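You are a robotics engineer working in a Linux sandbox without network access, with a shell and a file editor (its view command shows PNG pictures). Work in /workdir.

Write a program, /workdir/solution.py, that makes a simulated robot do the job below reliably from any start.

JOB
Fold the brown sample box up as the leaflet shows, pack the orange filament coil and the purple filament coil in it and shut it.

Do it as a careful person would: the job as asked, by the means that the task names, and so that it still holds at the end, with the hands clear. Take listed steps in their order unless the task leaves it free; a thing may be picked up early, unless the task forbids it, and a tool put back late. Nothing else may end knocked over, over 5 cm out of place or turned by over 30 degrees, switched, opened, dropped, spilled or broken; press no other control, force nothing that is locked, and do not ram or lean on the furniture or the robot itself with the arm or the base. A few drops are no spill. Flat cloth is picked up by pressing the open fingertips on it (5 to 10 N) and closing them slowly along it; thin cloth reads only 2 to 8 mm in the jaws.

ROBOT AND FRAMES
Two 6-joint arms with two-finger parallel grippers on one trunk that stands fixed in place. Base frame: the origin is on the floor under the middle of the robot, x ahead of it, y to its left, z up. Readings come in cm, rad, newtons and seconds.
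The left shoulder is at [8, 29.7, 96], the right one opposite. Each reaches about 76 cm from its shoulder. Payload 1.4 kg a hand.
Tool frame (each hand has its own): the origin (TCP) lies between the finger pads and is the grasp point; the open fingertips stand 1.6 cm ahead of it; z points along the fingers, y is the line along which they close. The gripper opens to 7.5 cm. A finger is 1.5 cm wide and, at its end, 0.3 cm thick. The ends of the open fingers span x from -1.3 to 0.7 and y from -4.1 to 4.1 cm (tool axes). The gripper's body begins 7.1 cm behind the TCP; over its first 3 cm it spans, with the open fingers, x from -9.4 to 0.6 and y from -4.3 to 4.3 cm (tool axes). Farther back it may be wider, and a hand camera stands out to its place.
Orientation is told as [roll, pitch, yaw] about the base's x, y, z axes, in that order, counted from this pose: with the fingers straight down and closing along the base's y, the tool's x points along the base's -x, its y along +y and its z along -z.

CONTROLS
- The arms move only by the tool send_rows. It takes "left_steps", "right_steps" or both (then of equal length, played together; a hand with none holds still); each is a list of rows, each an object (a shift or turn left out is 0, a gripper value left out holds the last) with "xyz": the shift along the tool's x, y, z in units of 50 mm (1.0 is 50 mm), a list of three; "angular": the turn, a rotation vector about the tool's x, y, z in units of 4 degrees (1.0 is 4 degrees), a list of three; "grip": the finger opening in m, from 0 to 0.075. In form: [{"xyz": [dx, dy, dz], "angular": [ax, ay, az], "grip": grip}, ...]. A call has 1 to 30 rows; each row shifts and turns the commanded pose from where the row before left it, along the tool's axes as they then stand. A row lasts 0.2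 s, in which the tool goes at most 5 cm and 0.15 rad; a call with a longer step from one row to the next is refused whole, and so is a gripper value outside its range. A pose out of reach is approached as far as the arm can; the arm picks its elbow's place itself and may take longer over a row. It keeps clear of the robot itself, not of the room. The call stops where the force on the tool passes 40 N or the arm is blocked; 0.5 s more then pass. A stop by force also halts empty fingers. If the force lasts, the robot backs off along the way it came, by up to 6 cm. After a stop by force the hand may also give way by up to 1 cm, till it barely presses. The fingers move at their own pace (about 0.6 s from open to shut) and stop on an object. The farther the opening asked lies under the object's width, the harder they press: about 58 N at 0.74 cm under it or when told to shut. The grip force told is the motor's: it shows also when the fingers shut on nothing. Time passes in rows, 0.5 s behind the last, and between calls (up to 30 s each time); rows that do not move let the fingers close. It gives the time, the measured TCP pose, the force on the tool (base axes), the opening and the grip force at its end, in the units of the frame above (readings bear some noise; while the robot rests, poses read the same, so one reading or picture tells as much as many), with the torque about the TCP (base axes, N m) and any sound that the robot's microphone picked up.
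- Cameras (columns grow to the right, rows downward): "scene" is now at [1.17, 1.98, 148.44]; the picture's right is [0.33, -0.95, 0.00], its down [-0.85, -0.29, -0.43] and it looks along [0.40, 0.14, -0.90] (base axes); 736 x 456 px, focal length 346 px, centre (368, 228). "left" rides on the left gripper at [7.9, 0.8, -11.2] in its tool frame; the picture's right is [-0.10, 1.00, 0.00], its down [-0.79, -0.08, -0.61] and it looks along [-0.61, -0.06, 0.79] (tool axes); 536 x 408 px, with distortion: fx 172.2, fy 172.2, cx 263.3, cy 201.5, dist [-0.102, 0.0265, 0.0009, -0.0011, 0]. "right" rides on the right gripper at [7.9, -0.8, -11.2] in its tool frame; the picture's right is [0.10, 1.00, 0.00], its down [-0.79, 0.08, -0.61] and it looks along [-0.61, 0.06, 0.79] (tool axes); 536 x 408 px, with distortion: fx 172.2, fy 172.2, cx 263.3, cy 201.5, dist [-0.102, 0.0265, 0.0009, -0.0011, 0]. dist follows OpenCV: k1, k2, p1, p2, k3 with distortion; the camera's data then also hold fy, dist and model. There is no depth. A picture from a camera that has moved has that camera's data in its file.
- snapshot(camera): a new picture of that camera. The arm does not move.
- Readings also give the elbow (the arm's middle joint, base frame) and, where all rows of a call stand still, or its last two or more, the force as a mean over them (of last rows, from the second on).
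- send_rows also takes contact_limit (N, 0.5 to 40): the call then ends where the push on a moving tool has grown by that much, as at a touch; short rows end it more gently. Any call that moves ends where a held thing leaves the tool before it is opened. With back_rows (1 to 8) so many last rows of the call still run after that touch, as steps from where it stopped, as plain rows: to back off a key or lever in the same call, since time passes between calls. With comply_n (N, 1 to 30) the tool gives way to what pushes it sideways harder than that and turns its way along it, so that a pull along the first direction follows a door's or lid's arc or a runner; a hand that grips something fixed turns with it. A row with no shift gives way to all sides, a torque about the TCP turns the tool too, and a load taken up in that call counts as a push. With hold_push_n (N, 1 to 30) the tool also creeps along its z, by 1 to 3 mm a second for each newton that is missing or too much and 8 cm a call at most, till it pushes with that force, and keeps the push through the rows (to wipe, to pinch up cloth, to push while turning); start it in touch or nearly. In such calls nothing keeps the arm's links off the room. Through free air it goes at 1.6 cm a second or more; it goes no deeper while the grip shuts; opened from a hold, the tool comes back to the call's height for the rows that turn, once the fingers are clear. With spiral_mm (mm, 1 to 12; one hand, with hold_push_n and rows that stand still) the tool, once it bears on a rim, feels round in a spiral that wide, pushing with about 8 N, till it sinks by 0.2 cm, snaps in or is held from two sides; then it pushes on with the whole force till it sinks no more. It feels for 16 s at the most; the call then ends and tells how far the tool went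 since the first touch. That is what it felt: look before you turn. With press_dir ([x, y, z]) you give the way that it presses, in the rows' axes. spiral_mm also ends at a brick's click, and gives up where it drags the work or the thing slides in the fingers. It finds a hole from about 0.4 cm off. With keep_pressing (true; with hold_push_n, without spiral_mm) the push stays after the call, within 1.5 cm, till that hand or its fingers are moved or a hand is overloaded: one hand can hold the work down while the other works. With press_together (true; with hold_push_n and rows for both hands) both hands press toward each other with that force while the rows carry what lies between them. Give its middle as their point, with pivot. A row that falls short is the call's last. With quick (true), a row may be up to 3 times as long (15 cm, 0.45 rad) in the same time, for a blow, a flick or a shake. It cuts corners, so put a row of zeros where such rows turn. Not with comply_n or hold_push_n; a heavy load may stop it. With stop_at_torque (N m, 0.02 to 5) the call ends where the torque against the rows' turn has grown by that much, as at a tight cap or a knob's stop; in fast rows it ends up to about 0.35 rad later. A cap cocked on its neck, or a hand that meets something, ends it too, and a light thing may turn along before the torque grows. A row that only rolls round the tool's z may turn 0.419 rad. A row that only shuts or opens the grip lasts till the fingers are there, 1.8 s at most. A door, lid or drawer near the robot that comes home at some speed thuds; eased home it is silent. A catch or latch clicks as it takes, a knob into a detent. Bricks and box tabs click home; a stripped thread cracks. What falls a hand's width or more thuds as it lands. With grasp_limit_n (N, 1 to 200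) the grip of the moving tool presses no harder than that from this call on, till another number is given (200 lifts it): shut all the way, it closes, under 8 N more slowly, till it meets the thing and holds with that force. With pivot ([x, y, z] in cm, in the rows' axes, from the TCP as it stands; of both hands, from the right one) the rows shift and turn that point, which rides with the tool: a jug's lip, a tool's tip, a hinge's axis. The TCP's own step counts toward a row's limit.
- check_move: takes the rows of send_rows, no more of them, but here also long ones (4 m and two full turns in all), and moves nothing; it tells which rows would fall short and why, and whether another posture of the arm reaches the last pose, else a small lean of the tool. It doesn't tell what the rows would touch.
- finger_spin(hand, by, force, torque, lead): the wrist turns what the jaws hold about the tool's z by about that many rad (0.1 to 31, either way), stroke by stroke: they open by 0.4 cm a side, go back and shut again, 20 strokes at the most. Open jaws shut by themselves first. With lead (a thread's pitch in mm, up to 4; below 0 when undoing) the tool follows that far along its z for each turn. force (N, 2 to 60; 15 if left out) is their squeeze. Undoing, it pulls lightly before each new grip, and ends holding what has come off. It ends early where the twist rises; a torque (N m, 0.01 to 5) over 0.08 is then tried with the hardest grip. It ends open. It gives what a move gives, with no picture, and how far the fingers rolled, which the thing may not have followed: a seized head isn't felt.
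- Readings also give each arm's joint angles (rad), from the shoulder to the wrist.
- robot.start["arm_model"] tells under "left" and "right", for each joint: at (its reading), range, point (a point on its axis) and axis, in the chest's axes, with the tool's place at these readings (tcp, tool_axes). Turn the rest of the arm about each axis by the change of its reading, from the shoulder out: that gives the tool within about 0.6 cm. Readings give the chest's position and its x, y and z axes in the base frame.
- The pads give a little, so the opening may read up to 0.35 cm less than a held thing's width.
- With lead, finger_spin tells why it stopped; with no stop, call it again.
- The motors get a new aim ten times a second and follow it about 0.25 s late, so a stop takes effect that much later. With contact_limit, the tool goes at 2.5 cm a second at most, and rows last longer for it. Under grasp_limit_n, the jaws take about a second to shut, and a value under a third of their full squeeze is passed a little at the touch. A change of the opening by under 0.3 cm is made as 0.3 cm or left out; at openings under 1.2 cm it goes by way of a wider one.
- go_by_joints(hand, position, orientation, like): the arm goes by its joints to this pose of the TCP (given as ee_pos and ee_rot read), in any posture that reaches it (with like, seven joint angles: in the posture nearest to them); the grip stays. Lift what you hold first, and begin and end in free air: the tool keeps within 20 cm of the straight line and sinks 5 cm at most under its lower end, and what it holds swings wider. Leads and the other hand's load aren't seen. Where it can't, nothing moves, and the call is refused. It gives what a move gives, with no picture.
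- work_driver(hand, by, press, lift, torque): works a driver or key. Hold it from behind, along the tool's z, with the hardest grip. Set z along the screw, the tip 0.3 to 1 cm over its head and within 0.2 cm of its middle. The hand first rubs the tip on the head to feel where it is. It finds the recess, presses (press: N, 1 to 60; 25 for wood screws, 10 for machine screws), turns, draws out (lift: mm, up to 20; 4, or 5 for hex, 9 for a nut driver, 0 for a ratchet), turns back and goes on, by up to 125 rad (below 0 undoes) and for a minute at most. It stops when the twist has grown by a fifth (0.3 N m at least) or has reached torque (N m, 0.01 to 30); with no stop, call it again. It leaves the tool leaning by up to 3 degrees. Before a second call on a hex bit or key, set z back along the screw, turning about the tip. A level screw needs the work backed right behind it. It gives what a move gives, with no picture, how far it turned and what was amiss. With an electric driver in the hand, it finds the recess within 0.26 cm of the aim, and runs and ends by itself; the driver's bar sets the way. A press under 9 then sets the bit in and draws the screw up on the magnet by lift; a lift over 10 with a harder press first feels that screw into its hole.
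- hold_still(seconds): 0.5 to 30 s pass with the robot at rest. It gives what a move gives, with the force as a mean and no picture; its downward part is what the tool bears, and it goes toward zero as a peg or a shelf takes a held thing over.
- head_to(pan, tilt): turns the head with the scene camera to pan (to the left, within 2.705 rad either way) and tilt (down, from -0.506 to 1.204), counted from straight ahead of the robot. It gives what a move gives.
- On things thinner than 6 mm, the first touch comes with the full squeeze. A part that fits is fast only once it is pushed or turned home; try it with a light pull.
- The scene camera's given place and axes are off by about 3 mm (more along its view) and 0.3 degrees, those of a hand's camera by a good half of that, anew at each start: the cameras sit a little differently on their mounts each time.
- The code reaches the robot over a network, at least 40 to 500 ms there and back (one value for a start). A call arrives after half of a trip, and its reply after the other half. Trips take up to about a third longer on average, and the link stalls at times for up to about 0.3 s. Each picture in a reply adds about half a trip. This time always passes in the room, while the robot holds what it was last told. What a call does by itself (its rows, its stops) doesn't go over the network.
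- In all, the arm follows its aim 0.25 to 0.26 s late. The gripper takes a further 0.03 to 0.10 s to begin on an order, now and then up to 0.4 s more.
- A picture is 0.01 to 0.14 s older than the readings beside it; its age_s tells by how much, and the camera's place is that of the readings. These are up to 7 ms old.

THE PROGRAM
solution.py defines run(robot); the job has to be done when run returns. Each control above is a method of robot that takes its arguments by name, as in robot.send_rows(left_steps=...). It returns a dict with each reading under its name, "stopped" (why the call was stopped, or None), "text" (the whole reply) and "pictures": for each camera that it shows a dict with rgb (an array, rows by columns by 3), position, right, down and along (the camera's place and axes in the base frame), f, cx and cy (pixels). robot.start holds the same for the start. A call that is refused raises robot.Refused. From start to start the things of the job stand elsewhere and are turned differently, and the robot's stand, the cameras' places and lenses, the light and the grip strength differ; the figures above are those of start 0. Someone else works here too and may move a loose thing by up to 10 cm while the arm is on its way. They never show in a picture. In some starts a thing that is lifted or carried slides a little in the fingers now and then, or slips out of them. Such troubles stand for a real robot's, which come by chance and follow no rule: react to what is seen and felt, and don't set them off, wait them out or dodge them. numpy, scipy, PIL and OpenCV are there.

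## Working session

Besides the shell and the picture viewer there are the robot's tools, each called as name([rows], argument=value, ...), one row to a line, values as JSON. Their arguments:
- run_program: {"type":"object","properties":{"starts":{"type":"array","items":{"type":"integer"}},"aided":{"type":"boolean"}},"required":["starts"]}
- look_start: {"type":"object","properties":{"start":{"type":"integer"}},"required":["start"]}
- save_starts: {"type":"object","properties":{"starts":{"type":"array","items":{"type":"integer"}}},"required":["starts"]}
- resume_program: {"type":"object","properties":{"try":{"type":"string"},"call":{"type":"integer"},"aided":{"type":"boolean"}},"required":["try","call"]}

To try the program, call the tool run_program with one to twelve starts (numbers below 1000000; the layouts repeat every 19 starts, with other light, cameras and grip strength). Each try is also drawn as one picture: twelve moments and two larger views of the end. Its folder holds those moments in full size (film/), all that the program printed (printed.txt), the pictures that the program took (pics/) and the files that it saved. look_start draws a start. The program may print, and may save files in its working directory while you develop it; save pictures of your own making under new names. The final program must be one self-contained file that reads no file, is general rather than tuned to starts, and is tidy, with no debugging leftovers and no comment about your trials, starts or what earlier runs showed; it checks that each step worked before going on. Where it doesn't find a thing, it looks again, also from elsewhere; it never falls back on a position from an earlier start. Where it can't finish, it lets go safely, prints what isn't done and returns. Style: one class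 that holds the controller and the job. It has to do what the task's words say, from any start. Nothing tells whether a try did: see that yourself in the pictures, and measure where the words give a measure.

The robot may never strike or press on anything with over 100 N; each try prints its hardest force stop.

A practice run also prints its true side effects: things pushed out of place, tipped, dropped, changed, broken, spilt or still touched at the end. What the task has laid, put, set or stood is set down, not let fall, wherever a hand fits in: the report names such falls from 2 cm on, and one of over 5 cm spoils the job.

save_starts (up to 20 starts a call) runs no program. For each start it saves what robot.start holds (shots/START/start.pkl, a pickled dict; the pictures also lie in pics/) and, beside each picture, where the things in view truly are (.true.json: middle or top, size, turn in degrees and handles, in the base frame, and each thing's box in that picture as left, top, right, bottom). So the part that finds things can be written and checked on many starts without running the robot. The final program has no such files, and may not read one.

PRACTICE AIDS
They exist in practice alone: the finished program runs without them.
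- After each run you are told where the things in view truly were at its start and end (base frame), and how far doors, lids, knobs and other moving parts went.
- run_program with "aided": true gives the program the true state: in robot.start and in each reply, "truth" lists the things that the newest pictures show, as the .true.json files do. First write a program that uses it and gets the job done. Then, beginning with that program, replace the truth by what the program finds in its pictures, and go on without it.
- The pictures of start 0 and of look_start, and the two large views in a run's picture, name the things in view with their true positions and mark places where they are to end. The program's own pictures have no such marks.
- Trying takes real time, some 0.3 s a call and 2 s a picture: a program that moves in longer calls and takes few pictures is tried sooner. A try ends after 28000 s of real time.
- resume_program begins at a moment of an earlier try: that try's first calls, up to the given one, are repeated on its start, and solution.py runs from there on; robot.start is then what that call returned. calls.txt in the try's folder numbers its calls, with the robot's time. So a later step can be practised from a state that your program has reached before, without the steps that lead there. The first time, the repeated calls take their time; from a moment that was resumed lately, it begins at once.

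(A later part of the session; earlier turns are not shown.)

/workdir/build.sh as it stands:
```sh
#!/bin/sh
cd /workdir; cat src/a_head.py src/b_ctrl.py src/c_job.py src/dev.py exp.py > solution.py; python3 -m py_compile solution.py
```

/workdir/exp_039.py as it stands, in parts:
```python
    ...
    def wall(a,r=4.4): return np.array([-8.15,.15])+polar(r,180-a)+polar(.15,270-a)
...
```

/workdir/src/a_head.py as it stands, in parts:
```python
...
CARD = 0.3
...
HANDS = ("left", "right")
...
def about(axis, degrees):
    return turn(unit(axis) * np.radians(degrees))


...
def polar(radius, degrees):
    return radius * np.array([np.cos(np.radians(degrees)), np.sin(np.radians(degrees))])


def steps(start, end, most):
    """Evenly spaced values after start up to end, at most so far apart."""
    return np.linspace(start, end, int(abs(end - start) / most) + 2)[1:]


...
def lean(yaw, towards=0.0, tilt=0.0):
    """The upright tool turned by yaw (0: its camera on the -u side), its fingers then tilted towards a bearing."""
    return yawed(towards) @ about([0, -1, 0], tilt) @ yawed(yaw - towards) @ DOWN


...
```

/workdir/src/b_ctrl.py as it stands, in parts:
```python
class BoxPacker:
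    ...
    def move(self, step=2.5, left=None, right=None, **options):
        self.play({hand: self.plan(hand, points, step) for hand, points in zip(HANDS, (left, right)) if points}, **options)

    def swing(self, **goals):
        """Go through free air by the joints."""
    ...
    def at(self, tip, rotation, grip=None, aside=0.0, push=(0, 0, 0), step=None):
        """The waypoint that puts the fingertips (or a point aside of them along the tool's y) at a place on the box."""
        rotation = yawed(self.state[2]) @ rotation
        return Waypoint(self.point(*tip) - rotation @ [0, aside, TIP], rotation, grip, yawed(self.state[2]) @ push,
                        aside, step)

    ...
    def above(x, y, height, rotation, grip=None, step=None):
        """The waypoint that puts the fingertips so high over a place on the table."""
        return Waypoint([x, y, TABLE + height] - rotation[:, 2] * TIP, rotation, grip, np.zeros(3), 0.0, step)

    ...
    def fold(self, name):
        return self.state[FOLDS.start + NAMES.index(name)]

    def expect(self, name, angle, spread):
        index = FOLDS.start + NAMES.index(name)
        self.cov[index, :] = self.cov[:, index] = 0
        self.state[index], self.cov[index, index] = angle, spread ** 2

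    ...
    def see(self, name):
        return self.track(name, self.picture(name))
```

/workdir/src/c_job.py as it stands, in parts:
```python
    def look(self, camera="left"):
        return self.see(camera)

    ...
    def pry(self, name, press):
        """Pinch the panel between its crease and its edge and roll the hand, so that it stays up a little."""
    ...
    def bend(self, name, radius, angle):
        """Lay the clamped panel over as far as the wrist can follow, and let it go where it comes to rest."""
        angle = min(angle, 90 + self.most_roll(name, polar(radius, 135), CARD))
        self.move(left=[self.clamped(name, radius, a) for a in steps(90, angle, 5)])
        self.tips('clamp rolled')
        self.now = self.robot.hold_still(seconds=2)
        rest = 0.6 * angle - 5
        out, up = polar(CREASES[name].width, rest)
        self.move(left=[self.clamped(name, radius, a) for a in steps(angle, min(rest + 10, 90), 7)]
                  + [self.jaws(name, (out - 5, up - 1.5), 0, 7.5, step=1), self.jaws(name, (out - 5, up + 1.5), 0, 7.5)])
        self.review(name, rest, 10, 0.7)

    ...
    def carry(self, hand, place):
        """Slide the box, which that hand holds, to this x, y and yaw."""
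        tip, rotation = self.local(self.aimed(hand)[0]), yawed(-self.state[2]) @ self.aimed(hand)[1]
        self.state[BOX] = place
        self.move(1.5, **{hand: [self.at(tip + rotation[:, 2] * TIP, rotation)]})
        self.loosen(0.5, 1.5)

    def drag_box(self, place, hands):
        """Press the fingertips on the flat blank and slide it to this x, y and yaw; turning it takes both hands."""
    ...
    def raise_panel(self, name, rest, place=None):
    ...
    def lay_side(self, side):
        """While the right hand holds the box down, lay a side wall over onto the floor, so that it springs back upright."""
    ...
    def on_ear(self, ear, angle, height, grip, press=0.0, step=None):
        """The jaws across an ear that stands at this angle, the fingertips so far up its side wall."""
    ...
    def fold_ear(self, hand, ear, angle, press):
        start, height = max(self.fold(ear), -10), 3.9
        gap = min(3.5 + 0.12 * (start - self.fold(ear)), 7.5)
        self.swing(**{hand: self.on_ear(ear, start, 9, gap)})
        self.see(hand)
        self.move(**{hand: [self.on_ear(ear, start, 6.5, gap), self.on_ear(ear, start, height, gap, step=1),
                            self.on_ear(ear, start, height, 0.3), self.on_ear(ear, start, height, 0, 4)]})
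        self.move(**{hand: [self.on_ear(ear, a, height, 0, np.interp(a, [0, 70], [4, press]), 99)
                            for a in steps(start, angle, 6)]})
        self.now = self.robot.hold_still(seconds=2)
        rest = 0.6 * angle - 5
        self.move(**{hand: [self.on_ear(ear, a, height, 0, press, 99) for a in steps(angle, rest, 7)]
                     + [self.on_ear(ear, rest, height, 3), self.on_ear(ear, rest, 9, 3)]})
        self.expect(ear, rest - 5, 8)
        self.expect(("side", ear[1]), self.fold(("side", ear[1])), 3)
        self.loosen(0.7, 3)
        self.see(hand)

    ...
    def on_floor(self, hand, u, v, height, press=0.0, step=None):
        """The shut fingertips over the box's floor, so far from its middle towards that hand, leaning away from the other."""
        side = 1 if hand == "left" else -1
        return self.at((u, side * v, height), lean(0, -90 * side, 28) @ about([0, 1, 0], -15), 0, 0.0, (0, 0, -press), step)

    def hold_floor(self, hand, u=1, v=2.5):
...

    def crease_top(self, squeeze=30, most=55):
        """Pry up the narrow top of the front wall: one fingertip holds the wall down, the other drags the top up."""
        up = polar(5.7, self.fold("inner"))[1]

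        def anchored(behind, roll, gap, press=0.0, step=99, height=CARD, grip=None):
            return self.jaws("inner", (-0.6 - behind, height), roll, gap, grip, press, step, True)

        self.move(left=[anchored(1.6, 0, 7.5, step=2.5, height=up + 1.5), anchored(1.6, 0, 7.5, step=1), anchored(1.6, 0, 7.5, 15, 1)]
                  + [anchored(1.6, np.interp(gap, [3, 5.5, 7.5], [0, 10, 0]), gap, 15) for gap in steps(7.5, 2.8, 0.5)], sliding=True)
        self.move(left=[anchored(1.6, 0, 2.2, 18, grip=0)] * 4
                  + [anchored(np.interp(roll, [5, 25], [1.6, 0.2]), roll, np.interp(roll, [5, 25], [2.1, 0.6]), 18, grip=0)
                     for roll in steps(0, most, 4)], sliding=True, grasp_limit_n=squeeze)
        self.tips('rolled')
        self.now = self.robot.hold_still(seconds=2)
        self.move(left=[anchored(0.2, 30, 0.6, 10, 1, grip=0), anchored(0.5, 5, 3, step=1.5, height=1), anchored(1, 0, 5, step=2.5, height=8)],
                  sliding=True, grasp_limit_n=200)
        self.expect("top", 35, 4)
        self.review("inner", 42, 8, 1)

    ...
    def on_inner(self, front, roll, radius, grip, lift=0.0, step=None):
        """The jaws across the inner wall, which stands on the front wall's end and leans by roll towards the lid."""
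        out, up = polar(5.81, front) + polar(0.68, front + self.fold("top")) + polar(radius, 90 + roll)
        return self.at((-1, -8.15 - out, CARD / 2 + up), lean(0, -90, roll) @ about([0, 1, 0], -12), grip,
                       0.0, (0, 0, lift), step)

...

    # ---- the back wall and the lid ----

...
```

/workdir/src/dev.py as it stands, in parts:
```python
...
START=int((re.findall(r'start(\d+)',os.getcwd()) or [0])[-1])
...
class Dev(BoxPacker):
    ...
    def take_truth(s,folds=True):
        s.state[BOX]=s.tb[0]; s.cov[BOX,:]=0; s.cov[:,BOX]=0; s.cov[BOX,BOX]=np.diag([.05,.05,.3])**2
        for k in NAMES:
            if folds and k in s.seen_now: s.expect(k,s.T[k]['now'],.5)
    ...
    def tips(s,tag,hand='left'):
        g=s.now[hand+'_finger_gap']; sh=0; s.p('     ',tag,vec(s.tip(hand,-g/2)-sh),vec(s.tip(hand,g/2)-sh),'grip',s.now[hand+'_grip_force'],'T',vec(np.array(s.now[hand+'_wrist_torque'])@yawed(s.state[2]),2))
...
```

```bash
cd /workdir && cp src/c_job.py c_job_049.py && python3 - <<'E'
s=open('src/c_job.py').read()
a=s.index('    def crease_top('); b=s.index('    # ---- the back wall and the lid')
new='''    def on_inner(self, u, front, roll, radius, grip, force=0.0, step=None):
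        """The jaws across the inner wall, which stands on the front wall's end and leans by roll towards the lid."""
        out, up = polar(6.49, front) + polar(radius, 90 + roll)
        return self.at((u, -8.15 - out, CARD / 2 + up), lean(0, -90, roll) @ about([0, 1, 0], -12), grip,
                       0.0, (0, *polar(force, 90 - front)), step)

    def take_inner(self, u):
        clear = self.on_inner(u, 0, -48, 8, 4.5)
        self.swing(right=clear._replace(position=clear.position + [0, 0, 6]))
        self.look("right")
        self.move(right=[self.on_inner(u, 0, -48, 7.5, 4.5), self.on_inner(u, 0, -48, 3.6, 4.5, step=1.2),
                         self.on_inner(u, 0, -48, 3.6, 0.3), self.on_inner(u, 0, -48, 3.6, 0)])

    def leave_inner(self, u):
        clear = self.on_inner(u, 0, -48, 8, 4.5)
        self.move(right=[self.on_inner(u, 0, -48, 3.6, 4.5), clear, clear._replace(position=clear.position + [0, 0, 6])])

    def lift_front(self):
        """Lift the front wall by the inner wall, so that it stays half up."""
        self.take_inner(0)
        self.move(right=[self.on_inner(0, a, np.interp(a, [0, 56, 84], [-48, 5, 18]), 3.6, 0, 3.5, 99) for a in steps(0, 84, 4)])
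        self.tips('lifted', 'right')
        self.move(right=[self.on_inner(0, a, np.interp(a, [46, 84], [-8, 18]), 3.6, 0, 0, 99) for a in steps(84, 46, 6)]
                  + [self.on_inner(0, 45, -9, 3.6, 4.5), self.on_inner(0, 45, -9, 8, 4.5)])
        self.expect("front", 44, 6)
        self.expect("inner", self.fold("inner"), 5)

    def straddle(self, outer, inner, grip=None, push=(0, 0), step=None):
        """One fingertip outside the front wall at (v, w), the other at a place on the inner wall."""
        span = np.subtract(inner, outer)
        gap = np.hypot(*span)
        rotation = lean(0, 90, np.degrees(np.arctan2(span[1], span[0]))) @ about([0, 1, 0], -10)
        return self.at((0, *outer), rotation, gap if grip is None else grip, -gap / 2, (0, *push), step)._replace(aside=0.0)

    @staticmethod
    def inner_face(front, top, total):
        """Where the fingertip bears on the inner wall, in (v, w); total is the top's and the inner wall's fold."""
        return ([-8.15, CARD / 2] + polar(5.81, 180 - front) + polar(0.68, 180 - front - top)
                + polar(4, 180 - front - total) + polar(CARD / 2, 270 - front - total))

'''
s=s[:a]+new+s[b:]
s=s.replace("self.on_ear(ear, start, height, 0, 4)]})\n        self.move(**{hand: [self.on_ear(ear, a, height, 0, np.interp(a, [0, 70], [4, press]), 99)","self.on_ear(ear, start, height, 0)]})\n        self.move(**{hand: [self.on_ear(ear, a, height, 0, np.interp(a, [0, 70], [0, press]), 99)")
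s=s.replace("        self.now = self.robot.hold_still(seconds=2)\n        rest = 0.6 * angle - 5\n        self.move(**{hand","        rest = 0.6 * angle - 5\n        self.move(**{hand")
open('src/c_job.py','w').write(s)
E
cat > exp.py <<'E'
EDGE={0:21,2:30,5:30,8:30,10:30,17:30,9:25,13:35,14:35,15:35}
def calib(d):
    for k in range(2):
        d.swing(left=d.at((-3,12+3*k,10-4*k),lean(-10-40*k,-30,15+20*k),0)); d.see('left')
def clicked(s): return any('click' in str(e['reply'].get('heard','')) for e in s.log)
def fold_in(s):
    f0,i0=s.fold('front'),s.fold('inner')
    span=polar(6.2,62)
    def up(front,off=0.0,force=0,step=0.6):
        p=s.inner_face(front,0,np.interp(front,[f0,88],[i0,48]))+[-off,0]
        return s.straddle(p-span,p,None,(force,0),step)
    p=up(f0,3,step=2.5); s.move(right=[p._replace(position=p.position+[0,0,4]),p]); s.look('right')
    f0,i0=s.fold('front'),s.fold('inner')
    s.move(right=[up(f0,0,step=1)]+[up(a,0,1.5,99) for a in steps(f0,88,4)])
    for T,t,o,down in ((65,8,(-8.5,3.4),1),(90,10,(-8.45,2.6),3),(112,12,(-8.4,2.2),5),(125,16,(-8.3,2.2),6),(140,25,(-8.3,2.2),6),(158,40,(-8.3,2.2),6),(178,58,(-8.3,2.3),6)):
        s.move(right=[s.straddle(o,s.inner_face(90,t,T),None,(0,-down),0.4)],sliding=True); s.tips('f','right')
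def pinch(s,w,N,push,tilt=0,n=3,step=.3):
    gap=1+4*np.sin(np.radians(abs(tilt)))
    o=np.array([-7.32,w])-polar(gap,-tilt)
    s.move(right=[s.straddle(o,(-7.32,w),0,push,step)]*n,sliding=True,grasp_limit_n=N)
def ears(s,v,w,gap,press=0,step=None): return s.at((0,v,w),lean(-90,-90,18),gap,0,(0,-0.1*press,-press),step)
def seat(s):
    s.move(left=[s.on_floor('left',1,2.5,CARD),s.on_floor('left',1,4,10),ears(s,7.9,10,7.5)])
    s.look('left')
    s.move(left=[ears(s,7.9,7,7.5),ears(s,7.9,5.8,7.5,0,.5),ears(s,7.8,5.7,7.5,6,.5)])
    for g,f in ((7.0,10),(6.5,14),(6.0,17)):
        if not clicked(s): s.move(left=[ears(s,7.7,5.6,g,f,.2)]*2,sliding=True)
def prelude(d):
    X=max(38,EDGE.get(START%19,0)+8.5)
    d.take_truth(); d.swing(right=d.above(28,-35,20,lean(0),0)); calib(d)
    d.swing(left=d.at((0,16,14),lean(0),0))
    for k in range(2):
        d.swing(right=d.at((-3,-22-3*k,14-3*k),lean(30+30*k,60,30+10*k),7.5)); d.see('right')
    for k in range(3):
        if abs(d.state[2])<3 and np.hypot(d.state[0]-X,d.state[1]-16)<1.5: break
        d.drag_box(np.array([X,16,0]),HANDS); d.take_truth()
    d.swing(right=d.above(32,-25,14,lean(0),0))
    d.raise_panel('inner',26)
    if d.fold('inner')<29: d.pry('inner',17)
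    for side in (-1,1):
        d.raise_panel(('side',side),62)
        for k in range(2):
            if d.fold(('side',side))<77: d.lay_side(side)
    d.p('SIDES',d.n)
    d.swing(left=d.at((3,12,11),lean(0),0))
    d.take_inner(5); d.carry('right',(X,16,0))
    for ear,a in ((('ear',1,1),160),(('ear',-1,1),160),(('ear',-1,-1),152)): d.fold_ear('left',ear,a,3)
    d.swing(left=d.at((0,12,12),lean(0),0))
    d.carry('right',(X,9,0)); d.leave_inner(5)
    d.hold_floor('left',0,11)
    d.fold_ear('right',('ear',1,-1),150,0)
    d.p('EARS',d.n)
    d.swing(right=d.at((0,-20,13),lean(0,90,30),4.5))
    d.move(left=[d.on_floor('left',0,11,CARD),d.on_floor('left',0,12,10)]); d.hold_floor('left')
    d.lift_front()
    d.p('LIFTED',d.n)
def experiment(d):
    s=d; d.use_truth=True
    prelude(d)
    fold_in(d)
    pinch(d,2.3,10,(0,-8))
    d.p('PINCHED',d.n)
    seat(d)
    for f in (lambda:pinch(d,1.8,8,(0,-15)),lambda:s.move(right=[s.straddle((-8.3,1.8),(-6.7,1.8),None,(0,-5),.3)],sliding=True,grasp_limit_n=200),lambda:pinch(d,1.2,12,(0,-15)),lambda:pinch(d,0.8,8,(0,-17),5)):
        if not clicked(d): f()
    d.p('CLICKED',clicked(d))
    s.move(right=[s.straddle((-9.3,2),(-6.3,2))],sliding=True,grasp_limit_n=200)
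    s.move(left=[ears(s,7.8,5.8,6.5),ears(s,7.8,10,6.5)],right=[s.straddle((-9.3,9),(-6.3,9))],sliding=True)
    d.p('LOCKED',d.n)
E
sh build.sh; grep -n "def fold_ear" -A18 src/c_job.py
```

```text
203:    def fold_ear(self, hand, ear, angle, press):
204-        start, height = max(self.fold(ear), -10), 3.9
205-        gap = min(3.5 + 0.12 * (start - self.fold(ear)), 7.5)
206-        self.swing(**{hand: self.on_ear(ear, start, 9, gap)})
207-        self.see(hand)
208-        self.move(**{hand: [self.on_ear(ear, start, 6.5, gap), self.on_ear(ear, start, height, gap, step=1),
209-                            self.on_ear(ear, start, height, 0.3), self.on_ear(ear, start, height, 0)]})
210-        self.move(**{hand: [self.on_ear(ear, a, height, 0, np.interp(a, [0, 70], [0, press]), 99)
211-                            for a in steps(start, angle, 6)]})
212-        rest = 0.6 * angle - 5
213-        self.move(**{hand: [self.on_ear(ear, a, height, 0, press, 99) for a in steps(angle, rest, 7)]
214-                     + [self.on_ear(ear, rest, height, 3), self.on_ear(ear, rest, 9, 3)]})
215-        self.expect(ear, rest - 5, 8)
216-        self.expect(("side", ear[1]), self.fold(("side", ear[1])), 3)
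217-        self.loosen(0.7, 3)
218-        self.see(hand)
219-
220-    def shift_box(self, place):
221-        """Take the box by the top of a side wall and slide it to this x, y and yaw."""
```

run_program(starts=[31,16,13,18], aided=true)

```text
start 31: the program ran to its end; ended at 396 s after 173 calls; force stops 1, the hardest at 40 N; side effects: none; picture: runs/050_start31/film.png
truly, at the start (base frame, cm): brown sample box middle [36.4, 14.1, 74.2], turned -5.0 degrees; orange filament coil middle [32.3, -21.4, 74.8], turned 78.0 degrees; brown sample box inside top [36.4, 14.3, 74.3], turned -5.0 degrees; purple filament coil middle [61.8, -16.3, 74.8], turned -154.0 degrees; brown sample box left side middle [25.9, 15.0, 74.2], turned to -0.0 degrees (shut 90.0, open 0.0); brown sample box left front ear middle [25.0, 4.3, 74.2], turned to 0.0 degrees (shut 90.0, open 0.0); brown sample box front wall middle [35.5, 3.1, 74.2], turned to 0.0 degrees (shut 90.0, open 0.0); brown sample box left back ear middle [26.8, 25.7, 74.2], turned to -0.0 degrees (shut 90.0, open 0.0); brown sample box back wall middle [37.3, 25.2, 74.2], turned to -0.1 degrees (shut 90.0, open 0.0); brown sample box wall top middle [35.2, -0.1, 74.2], turned to -0.0 degrees (shut 90.0, open 0.0); brown sample box right side middle [46.9, 13.3, 74.2], turned to -0.0 degrees (shut 90.0, open 0.0); brown sample box inner wall middle [35.0, -3.3, 74.2], turned to -0.0 degrees (shut 90.0, open 0.0); brown sample box right front ear middle [46.0, 2.5, 74.2], turned to 0.0 degrees (shut 90.0, open 0.0); brown sample box right back ear middle [47.8, 24.0, 74.2], turned to -0.0 degrees (shut 90.0, open 0.0); brown sample box lid middle [38.2, 35.7, 74.2], turned to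 0.0 degrees (shut 90.0, open 0.0); brown sample box left lid wing middle [28.8, 36.8, 74.2], turned to -0.0 degrees (shut 90.0, open 0.0)
truly, at the end (base frame, cm): brown sample box middle [39.0, 8.6, 74.2], turned 4.0 degrees; orange filament coil middle [32.3, -21.4, 74.8], turned 78.0 degrees; brown sample box inside top [39.0, 8.7, 74.3], turned 4.0 degrees; purple filament coil middle [61.8, -16.3, 74.8], turned -154.0 degrees; brown sample box inner wall middle [39.7, -0.6, 80.5], turned to 72.7 degrees (shut 90.0, open 0.0); brown sample box wall top middle [39.9, -3.2, 79.0], turned to 33.4 degrees (shut 90.0, open 0.0); brown sample box left front ear middle [34.5, 0.0, 77.3], turned to 82.5 degrees (shut 90.0, open 0.0); brown sample box front wall middle [39.7, -1.4, 76.4], turned to 51.6 degrees (shut 90.0, open 0.0); brown sample box left back ear middle [33.3, 16.5, 77.3], turned to 79.7 degrees (shut 90.0, open 0.0); brown sample box right back ear middle [43.6, 17.2, 77.5], turned to 81.0 degrees (shut 90.0, open 0.0); brown sample box back wall middle [38.1, 19.6, 74.2], turned to -0.0 degrees (shut 90.0, open 0.0); brown sample box left side middle [31.0, 7.9, 77.1], turned to 83.9 degrees (shut 90.0, open 0.0); brown sample box right side middle [47.1, 9.2, 77.0], turned to 80.2 degrees (shut 90.0, open 0.0); brown sample box lid middle [37.3, 30.1, 74.1], turned to 0.0 degrees (shut 90.0, open 0.0); brown sample box left lid wing middle [27.9, 29.7, 74.2], turned to 0.1 degrees (shut 90.0, open 0.0); brown sample box right lid wing middle [46.7, 31.2, 74.2], turned to 0.3 degrees (shut 90.0, open 0.0)
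truly, parts that move: brown sample box left side turns from 90 (shut) to 0 (open) degrees: -0 at the start, -0 to 144.6 on the way, 83.9 at the end; brown sample box left front ear turns from 90 (shut) to 0 (open) degrees: 0 at the start, -22.2 to 150.1 on the way, 82.5 at the end; brown sample box front wall turns from 90 (shut) to 0 (open) degrees: 0 at the start, -1 to 90.6 on the way, 51.6 at the end; brown sample box left back ear turns from 90 (shut) to 0 (open) degrees: -0 at the start, -22.2 to 159.3 on the way, 79.7 at the end; brown sample box back wall turns from 90 (shut) to 0 (open) degrees: -0.1 at the start, -0.1 to 1.1 on the way, -0 at the end; brown sample box wall top turns from 90 (shut) to 0 (open) degrees: -0 at the start, -1.4 to 60.3 on the way, 33.4 at the end; brown sample box right side turns from 90 (shut) to 0 (open) degrees: -0 at the start, -0 to 139.3 on the way, 80.2 at the end; brown sample box inner wall turns from 90 (shut) to 0 (open) degrees: -0 at the start, -0 to 123.5 on the way, 72.7 at the end

start 16: the program ran to its end; ended at 242 s after 117 calls; force stops 2, the hardest at 40 N; side effects: sample box is still touched; picture: runs/050_start16/film.png
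truly, at the start (base frame, cm): brown sample box middle [38.9, 18.0, 74.1], turned 15.0 degrees; orange filament coil middle [33.9, -20.4, 74.8], turned -92.0 degrees; brown sample box inside top [38.9, 18.2, 74.3], turned 15.0 degrees; purple filament coil middle [50.0, -16.6, 74.8], turned 62.0 degrees; brown sample box left side middle [28.7, 15.3, 74.1], turned to -0.0 degrees (shut 90.0, open 0.0); brown sample box left front ear middle [31.5, 4.9, 74.1], turned to -0.0 degrees (shut 90.0, open 0.0); brown sample box left back ear middle [26.0, 25.7, 74.1], turned to 0.0 degrees (shut 90.0, open 0.0); brown sample box front wall middle [41.7, 7.3, 74.1], turned to -0.0 degrees (shut 90.0, open 0.0); brown sample box back wall middle [36.1, 28.7, 74.1], turned to -0.0 degrees (shut 90.0, open 0.0); brown sample box wall top middle [42.6, 4.2, 74.1], turned to -0.0 degrees (shut 90.0, open 0.0); brown sample box inner wall middle [43.4, 1.1, 74.1], turned to -0.0 degrees (shut 90.0, open 0.0); brown sample box right side middle [49.1, 20.7, 74.1], turned to -0.0 degrees (shut 90.0, open 0.0); brown sample box right front ear middle [51.9, 10.3, 74.1], turned to -0.0 degrees (shut 90.0, open 0.0); brown sample box right back ear middle [46.4, 31.1, 74.1], turned to 0.0 degrees (shut 90.0, open 0.0); brown sample box left lid wing middle [24.2, 36.9, 74.1], turned to 0.0 degrees (shut 90.0, open 0.0); brown sample box lid middle [33.4, 38.9, 74.1], turned to -0.0 degrees (shut 90.0, open 0.0)
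truly, at the end (base frame, cm): brown sample box middle [35.1, 15.6, 74.1], turned -2.0 degrees; orange filament coil middle [33.9, -20.4, 74.8], turned -92.0 degrees; brown sample box inside top [35.1, 15.8, 74.3], turned -2.0 degrees; purple filament coil middle [50.0, -16.6, 74.8], turned 62.0 degrees; brown sample box front wall middle [34.7, 4.6, 74.2], turned to 0.2 degrees (shut 90.0, open 0.0); brown sample box left side middle [27.0, 15.9, 77.0], turned to 81.7 degrees (shut 90.0, open 0.0); brown sample box left front ear middle [26.4, 5.2, 77.0], turned to -5.9 degrees (shut 90.0, open 0.0); brown sample box wall top middle [34.6, 1.3, 74.2], turned to 0.0 degrees (shut 90.0, open 0.0); brown sample box right side middle [44.2, 15.3, 76.7], turned to 61.0 degrees (shut 90.0, open 0.0); brown sample box right back ear middle [44.5, 26.1, 76.7], turned to 0.2 degrees (shut 90.0, open 0.0); brown sample box inner wall middle [34.5, -1.3, 75.8], turned to 34.8 degrees (shut 90.0, open 0.0); brown sample box right front ear middle [43.8, 4.6, 76.7], turned to 0.2 degrees (shut 90.0, open 0.0); brown sample box back wall middle [35.5, 26.7, 74.1], turned to 0.0 degrees (shut 90.0, open 0.0); brown sample box left back ear middle [27.1, 26.7, 77.0], turned to -5.9 degrees (shut 90.0, open 0.0); brown sample box right lid wing middle [45.3, 37.3, 74.2], turned to 0.4 degrees (shut 90.0, open 0.0); brown sample box lid middle [35.9, 37.3, 74.2], turned to -0.0 degrees (shut 90.0, open 0.0)
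truly, parts that move: brown sample box left side turns from 90 (shut) to 0 (open) degrees: -0 at the start, -0 to 143.8 on the way, 81.7 at the end; brown sample box left front ear turns from 90 (shut) to 0 (open) degrees: -0 at the start, -19.9 to 0.1 on the way, -5.9 at the end; brown sample box left back ear turns from 90 (shut) to 0 (open) degrees: 0 at the start, -19.9 to 0.2 on the way, -5.9 at the end; brown sample box front wall turns from 90 (shut) to 0 (open) degrees: -0 at the start, -0.3 to 0.7 on the way, 0.2 at the end; brown sample box back wall turns from 90 (shut) to 0 (open) degrees: -0 at the start, -0 to 0.2 on the way, 0 at the end; brown sample box wall top turns from 90 (shut) to 0 (open) degrees: -0 at the start, -0.4 to 12.2 on the way, 0 at the end; brown sample box inner wall turns from 90 (shut) to 0 (open) degrees: -0 at the start, -0 to 80 on the way, 34.8 at the end; brown sample box right side turns from 90 (shut) to 0 (open) degrees: -0 at the start, -0 to 111.1 on the way, 61 at the end
EXCEPTION

start 13: the program ran to its end; ended at 403 s after 175 calls; force stops 0; side effects: sample box inner is still touched; sample box right back ear is still touched; sample box left back ear is still touched; picture: runs/050_start13/film.png
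truly, at the start (base frame, cm): brown sample box middle [51.3, 15.1, 74.1], turned 33.0 degrees; orange filament coil middle [48.6, -16.8, 74.8], turned -157.0 degrees; brown sample box inside top [51.2, 15.3, 74.3], turned 33.0 degrees; purple filament coil middle [65.6, -14.6, 74.8], turned -63.0 degrees; brown sample box left back ear middle [36.6, 18.4, 74.1], turned to 0.0 degrees (shut 90.0, open 0.0); brown sample box left lid wing middle [31.5, 28.4, 74.1], turned to 0.0 degrees (shut 90.0, open 0.0); brown sample box back wall middle [45.3, 24.4, 74.1], turned to -0.0 degrees (shut 90.0, open 0.0); brown sample box left side middle [42.4, 9.4, 74.1], turned to -0.0 degrees (shut 90.0, open 0.0); brown sample box lid middle [39.6, 33.3, 74.1], turned to -0.0 degrees (shut 90.0, open 0.0); brown sample box lid flap middle [34.1, 41.7, 74.1], turned to 0.0 degrees (shut 90.0, open 0.0); brown sample box right back ear middle [54.3, 29.9, 74.1], turned to 0.0 degrees (shut 90.0, open 0.0); brown sample box right lid wing middle [47.3, 38.7, 74.1], turned to 0.0 degrees (shut 90.0, open 0.0); brown sample box left front ear middle [48.3, 0.4, 74.1], turned to -0.0 degrees (shut 90.0, open 0.0); brown sample box right side middle [60.2, 20.9, 74.1], turned to -0.0 degrees (shut 90.0, open 0.0); brown sample box front wall middle [57.3, 5.8, 74.1], turned to -0.0 degrees (shut 90.0, open 0.0); brown sample box wall top middle [59.1, 3.1, 74.1], turned to -0.0 degrees (shut 90.0, open 0.0)
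truly, at the end (base frame, cm): brown sample box middle [43.4, 9.6, 74.1], turned 0.0 degrees; orange filament coil middle [48.6, -16.9, 74.8], turned -157.0 degrees; brown sample box inside top [43.4, 9.8, 74.3], turned 0.0 degrees; purple filament coil middle [65.6, -14.6, 74.8], turned -63.0 degrees; brown sample box wall top middle [43.5, 1.6, 80.3], turned to 17.5 degrees (shut 90.0, open 0.0); brown sample box inner wall middle [43.5, 4.6, 80.8], turned to 68.6 degrees (shut 90.0, open 0.0); brown sample box front wall middle [43.5, 1.5, 77.1], turned to 90.3 degrees (shut 90.0, open 0.0); brown sample box right back ear middle [48.5, 19.1, 77.0], turned to 56.8 degrees (shut 90.0, open 0.0); brown sample box left back ear middle [38.4, 18.9, 77.0], turned to 60.0 degrees (shut 90.0, open 0.0); brown sample box back wall middle [43.4, 20.7, 74.2], turned to 0.2 degrees (shut 90.0, open 0.0); brown sample box right front ear middle [48.1, 1.8, 76.9], turned to 90.0 degrees (shut 90.0, open 0.0); brown sample box left front ear middle [38.8, 1.8, 77.0], turned to 90.0 degrees (shut 90.0, open 0.0); brown sample box right side middle [51.0, 9.7, 77.1], turned to 92.0 degrees (shut 90.0, open 0.0); brown sample box left side middle [35.9, 9.6, 77.1], turned to 91.6 degrees (shut 90.0, open 0.0); brown sample box lid middle [43.4, 31.3, 74.2], turned to -0.2 degrees (shut 90.0, open 0.0); brown sample box right lid wing middle [52.8, 31.6, 74.2], turned to 0.2 degrees (shut 90.0, open 0.0)
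truly, parts that move: brown sample box left back ear turns from 90 (shut) to 0 (open) degrees: 0 at the start, -13.1 to 158.4 on the way, 60 at the end; brown sample box left lid wing turns from 90 (shut) to 0 (open) degrees: 0 at the start, 0 to 0.2 on the way, 0.2 at the end; brown sample box back wall turns from 90 (shut) to 0 (open) degrees: -0 at the start, -0.5 to 0.6 on the way, 0.2 at the end; brown sample box left side turns from 90 (shut) to 0 (open) degrees: -0 at the start, -0 to 141.1 on the way, 91.6 at the end; brown sample box lid turns from 90 (shut) to 0 (open) degrees: -0 at the start, -0.2 to 0.1 on the way, -0.2 at the end; brown sample box lid flap turns from 90 (shut) to 0 (open) degrees: 0 at the start, 0 to 0 on the way, 0 at the end; brown sample box right back ear turns from 90 (shut) to 0 (open) degrees: 0 at the start, -10.9 to 158.5 on the way, 56.8 at the end; brown sample box right lid wing turns from 90 (shut) to 0 (open) degrees: 0 at the start, 0 to 0.2 on the way, 0.2 at the end
EXCEPTION

start 18: the program ran to its end; ended at 366 s after 159 calls; force stops 0; side effects: sample box front is still touched; sample box inner is still touched; picture: runs/050_start18/film.png
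truly, at the start (base frame, cm): brown sample box middle [40.6, 9.7, 74.1], turned 4.0 degrees; orange filament coil middle [24.6, -18.2, 74.8], turned -127.0 degrees; brown sample box inside top [40.6, 9.9, 74.3], turned 4.0 degrees; purple filament coil middle [56.6, -15.0, 74.8], turned 155.0 degrees; brown sample box back wall middle [39.8, 20.8, 74.1], turned to -0.0 degrees (shut 90.0, open 0.0); brown sample box left back ear middle [29.3, 19.6, 74.1], turned to 0.0 degrees (shut 90.0, open 0.0); brown sample box left side middle [30.1, 8.9, 74.1], turned to -0.0 degrees (shut 90.0, open 0.0); brown sample box lid middle [38.9, 31.3, 74.1], turned to 0.0 degrees (shut 90.0, open 0.0); brown sample box left lid wing middle [29.5, 30.9, 74.1], turned to 0.0 degrees (shut 90.0, open 0.0); brown sample box right back ear middle [50.3, 21.3, 74.1], turned to 0.0 degrees (shut 90.0, open 0.0); brown sample box right side middle [51.2, 10.5, 74.1], turned to -0.0 degrees (shut 90.0, open 0.0); brown sample box front wall middle [41.5, -1.3, 74.1], turned to -0.0 degrees (shut 90.0, open 0.0); brown sample box left front ear middle [31.0, -1.8, 74.1], turned to -0.0 degrees (shut 90.0, open 0.0); brown sample box right lid wing middle [48.3, 32.4, 74.1], turned to 0.0 degrees (shut 90.0, open 0.0); brown sample box wall top middle [41.7, -4.5, 74.1], turned to -0.0 degrees (shut 90.0, open 0.0); brown sample box right front ear middle [52.0, -0.2, 74.1], turned to -0.0 degrees (shut 90.0, open 0.0)
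truly, at the end (base frame, cm): brown sample box middle [38.1, 9.6, 74.1], turned 0.0 degrees; orange filament coil middle [24.6, -18.2, 74.8], turned -127.0 degrees; brown sample box inside top [38.1, 9.8, 74.3], turned 0.0 degrees; purple filament coil middle [56.6, -15.0, 74.8], turned 155.0 degrees; brown sample box wall top middle [38.1, 1.6, 80.3], turned to 14.5 degrees (shut 90.0, open 0.0); brown sample box inner wall middle [38.1, 3.9, 78.8], turned to 114.4 degrees (shut 90.0, open 0.0); brown sample box front wall middle [38.1, 1.5, 77.1], turned to 90.5 degrees (shut 90.0, open 0.0); brown sample box right front ear middle [43.2, 1.8, 77.4], turned to 90.7 degrees (shut 90.0, open 0.0); brown sample box left front ear middle [33.1, 1.8, 77.4], turned to 90.7 degrees (shut 90.0, open 0.0); brown sample box left back ear middle [33.0, 17.8, 77.4], turned to 82.2 degrees (shut 90.0, open 0.0); brown sample box right back ear middle [43.2, 17.9, 77.4], turned to 81.3 degrees (shut 90.0, open 0.0); brown sample box right side middle [46.1, 9.6, 77.0], turned to 83.4 degrees (shut 90.0, open 0.0); brown sample box left side middle [30.1, 9.6, 77.0], turned to 83.4 degrees (shut 90.0, open 0.0); brown sample box back wall middle [38.1, 20.7, 74.2], turned to 0.1 degrees (shut 90.0, open 0.0); brown sample box lid middle [38.1, 31.2, 74.2], turned to -0.1 degrees (shut 90.0, open 0.0); brown sample box left lid wing middle [28.7, 31.6, 74.2], turned to 0.2 degrees (shut 90.0, open 0.0)
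truly, parts that move: brown sample box back wall turns from 90 (shut) to 0 (open) degrees: -0 at the start, -0.9 to 0.9 on the way, 0.1 at the end; brown sample box left back ear turns from 90 (shut) to 0 (open) degrees: 0 at the start, -16.2 to 159.1 on the way, 82.2 at the end; brown sample box left side turns from 90 (shut) to 0 (open) degrees: -0 at the start, -0 to 142.4 on the way, 83.4 at the end; brown sample box lid turns from 90 (shut) to 0 (open) degrees: 0 at the start, -0.2 to 0.1 on the way, -0.1 at the end; brown sample box left lid wing turns from 90 (shut) to 0 (open) degrees: 0 at the start, 0 to 0.3 on the way, 0.2 at the end; brown sample box right back ear turns from 90 (shut) to 0 (open) degrees: 0 at the start, -10 to 157.3 on the way, 81.3 at the end; brown sample box right side turns from 90 (shut) to 0 (open) degrees: -0 at the start, -0 to 139.7 on the way, 83.4 at the end; brown sample box front wall turns from 90 (shut) to 0 (open) degrees: -0 at the start, -1.6 to 90.9 on the way, 90.5 at the end
EXCEPTION
```

```bash
cd /workdir && ls && cat exp.py && wc -l src/*
```

```text
__pycache__
an.py
build.sh
c_job_033.py
c_job_034.py
c_job_046.py
c_job_049.py
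cal.pkl
cal.py
cal2.pkl
cal2.py
cal3.py
exp.py
exp_026.py
exp_029.py
exp_033.py
exp_038.py
exp_039.py
exp_044.py
exp_046.py
exp_047.py
f2.py
f3.py
f4.py
f5.py
feas.py
fr.py
geo.py
kin.py
lag.py
lay.py
ld.py
lib0.py
lib1.py
lk.sh
mont.py
outl.py
pics
runs
shots
solution.py
src
start0
tab.py
tr.py
tr.sh
trk.py
v
vis0.py
EDGE={0:21,2:30,5:30,8:30,10:30,17:30,9:25,13:35,14:35,15:35}
def calib(d):
    for k in range(2):
        d.swing(left=d.at((-3,12+3*k,10-4*k),lean(-10-40*k,-30,15+20*k),0)); d.see('left')
def clicked(s): return any('click' in str(e['reply'].get('heard','')) for e in s.log)
def fold_in(s):
    f0,i0=s.fold('front'),s.fold('inner')
    span=polar(6.2,62)
    def up(front,off=0.0,force=0,step=0.6):
        p=s.inner_face(front,0,np.interp(front,[f0,88],[i0,48]))+[-off,0]
        return s.straddle(p-span,p,None,(force,0),step)
    p=up(f0,3,step=2.5); s.move(right=[p._replace(position=p.position+[0,0,4]),p]); s.look('right')
    f0,i0=s.fold('front'),s.fold('inner')
    s.move(right=[up(f0,0,step=1)]+[up(a,0,1.5,99) for a in steps(f0,88,4)])
    for T,t,o,down in ((65,8,(-8.5,3.4),1),(90,10,(-8.45,2.6),3),(112,12,(-8.4,2.2),5),(125,16,(-8.3,2.2),6),(140,25,(-8.3,2.2),6),(158,40,(-8.3,2.2),6),(178,58,(-8.3,2.3),6)):
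        s.move(right=[s.straddle(o,s.inner_face(90,t,T),None,(0,-down),0.4)],sliding=True); s.tips('f','right')
def pinch(s,w,N,push,tilt=0,n=3,step=.3):
    gap=1+4*np.sin(np.radians(abs(tilt)))
    o=np.array([-7.32,w])-polar(gap,-tilt)
    s.move(right=[s.straddle(o,(-7.32,w),0,push,step)]*n,sliding=True,grasp_limit_n=N)
def ears(s,v,w,gap,press=0,step=None): return s.at((0,v,w),lean(-90,-90,18),gap,0,(0,-0.1*press,-press),step)
def seat(s):
    s.move(left=[s.on_floor('left',1,2.5,CARD),s.on_floor('left',1,4,10),ears(s,7.9,10,7.5)])
    s.look('left')
    s.move(left=[ears(s,7.9,7,7.5),ears(s,7.9,5.8,7.5,0,.5),ears(s,7.8,5.7,7.5,6,.5)])
    for g,f in ((7.0,10),(6.5,14),(6.0,17)):
        if not clicked(s): s.move(left=[ears(s,7.7,5.6,g,f,.2)]*2,sliding=True)
def prelude(d):
    X=max(38,EDGE.get(START%19,0)+8.5)
    d.take_truth(); d.swing(right=d.above(28,-35,20,lean(0),0)); calib(d)
    d.swing(left=d.at((0,16,14),lean(0),0))
    for k in range(2):
        d.swing(right=d.at((-3,-22-3*k,14-3*k),lean(30+30*k,60,30+10*k),7.5)); d.see('right')
    for k in range(3):
        if abs(d.state[2])<3 and np.hypot(d.state[0]-X,d.state[1]-16)<1.5: break
        d.drag_box(np.array([X,16,0]),HANDS); d.take_truth()
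    d.swing(right=d.above(32,-25,14,lean(0),0))
    d.raise_panel('inner',26)
    if d.fold('inner')<29: d.pry('inner',17)
    for side in (-1,1):
        d.raise_panel(('side',side),62)
        for k in range(2):
            if d.fold(('side',side))<77: d.lay_side(side)
    d.p('SIDES',d.n)
    d.swing(left=d.at((3,12,11),lean(0),0))
    d.take_inner(5); d.carry('right',(X,16,0))
    for ear,a in ((('ear',1,1),160),(('ear',-1,1),160),(('ear',-1,-1),152)): d.fold_ear('left',ear,a,3)
    d.swing(left=d.at((0,12,12),lean(0),0))
    d.carry('right',(X,9,0)); d.leave_inner(5)
    d.hold_floor('left',0,11)
    d.fold_ear('right',('ear',1,-1),150,0)
    d.p('EARS',d.n)
    d.swing(right=d.at((0,-20,13),lean(0,90,30),4.5))
    d.move(left=[d.on_floor('left',0,11,CARD),d.on_floor('left',0,12,10)]); d.hold_floor('left')
    d.lift_front()
    d.p('LIFTED',d.n)
def experiment(d):
    s=d; d.use_truth=True
    prelude(d)
    fold_in(d)
    pinch(d,2.3,10,(0,-8))
    d.p('PINCHED',d.n)
    seat(d)
    for f in (lambda:pinch(d,1.8,8,(0,-15)),lambda:s.move(right=[s.straddle((-8.3,1.8),(-6.7,1.8),None,(0,-5),.3)],sliding=True,grasp_limit_n=200),lambda:pinch(d,1.2,12,(0,-15)),lambda:pinch(d,0.8,8,(0,-17),5)):
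        if not clicked(d): f()
    d.p('CLICKED',clicked(d))
    s.move(right=[s.straddle((-9.3,2),(-6.3,2))],sliding=True,grasp_limit_n=200)
    s.move(left=[ears(s,7.8,5.8,6.5),ears(s,7.8,10,6.5)],right=[s.straddle((-9.3,9),(-6.3,9))],sliding=True)
    d.p('LOCKED',d.n)
  311 src/a_head.py
  312 src/b_ctrl.py
  356 src/c_job.py
  109 src/dev.py
 1088 total
```

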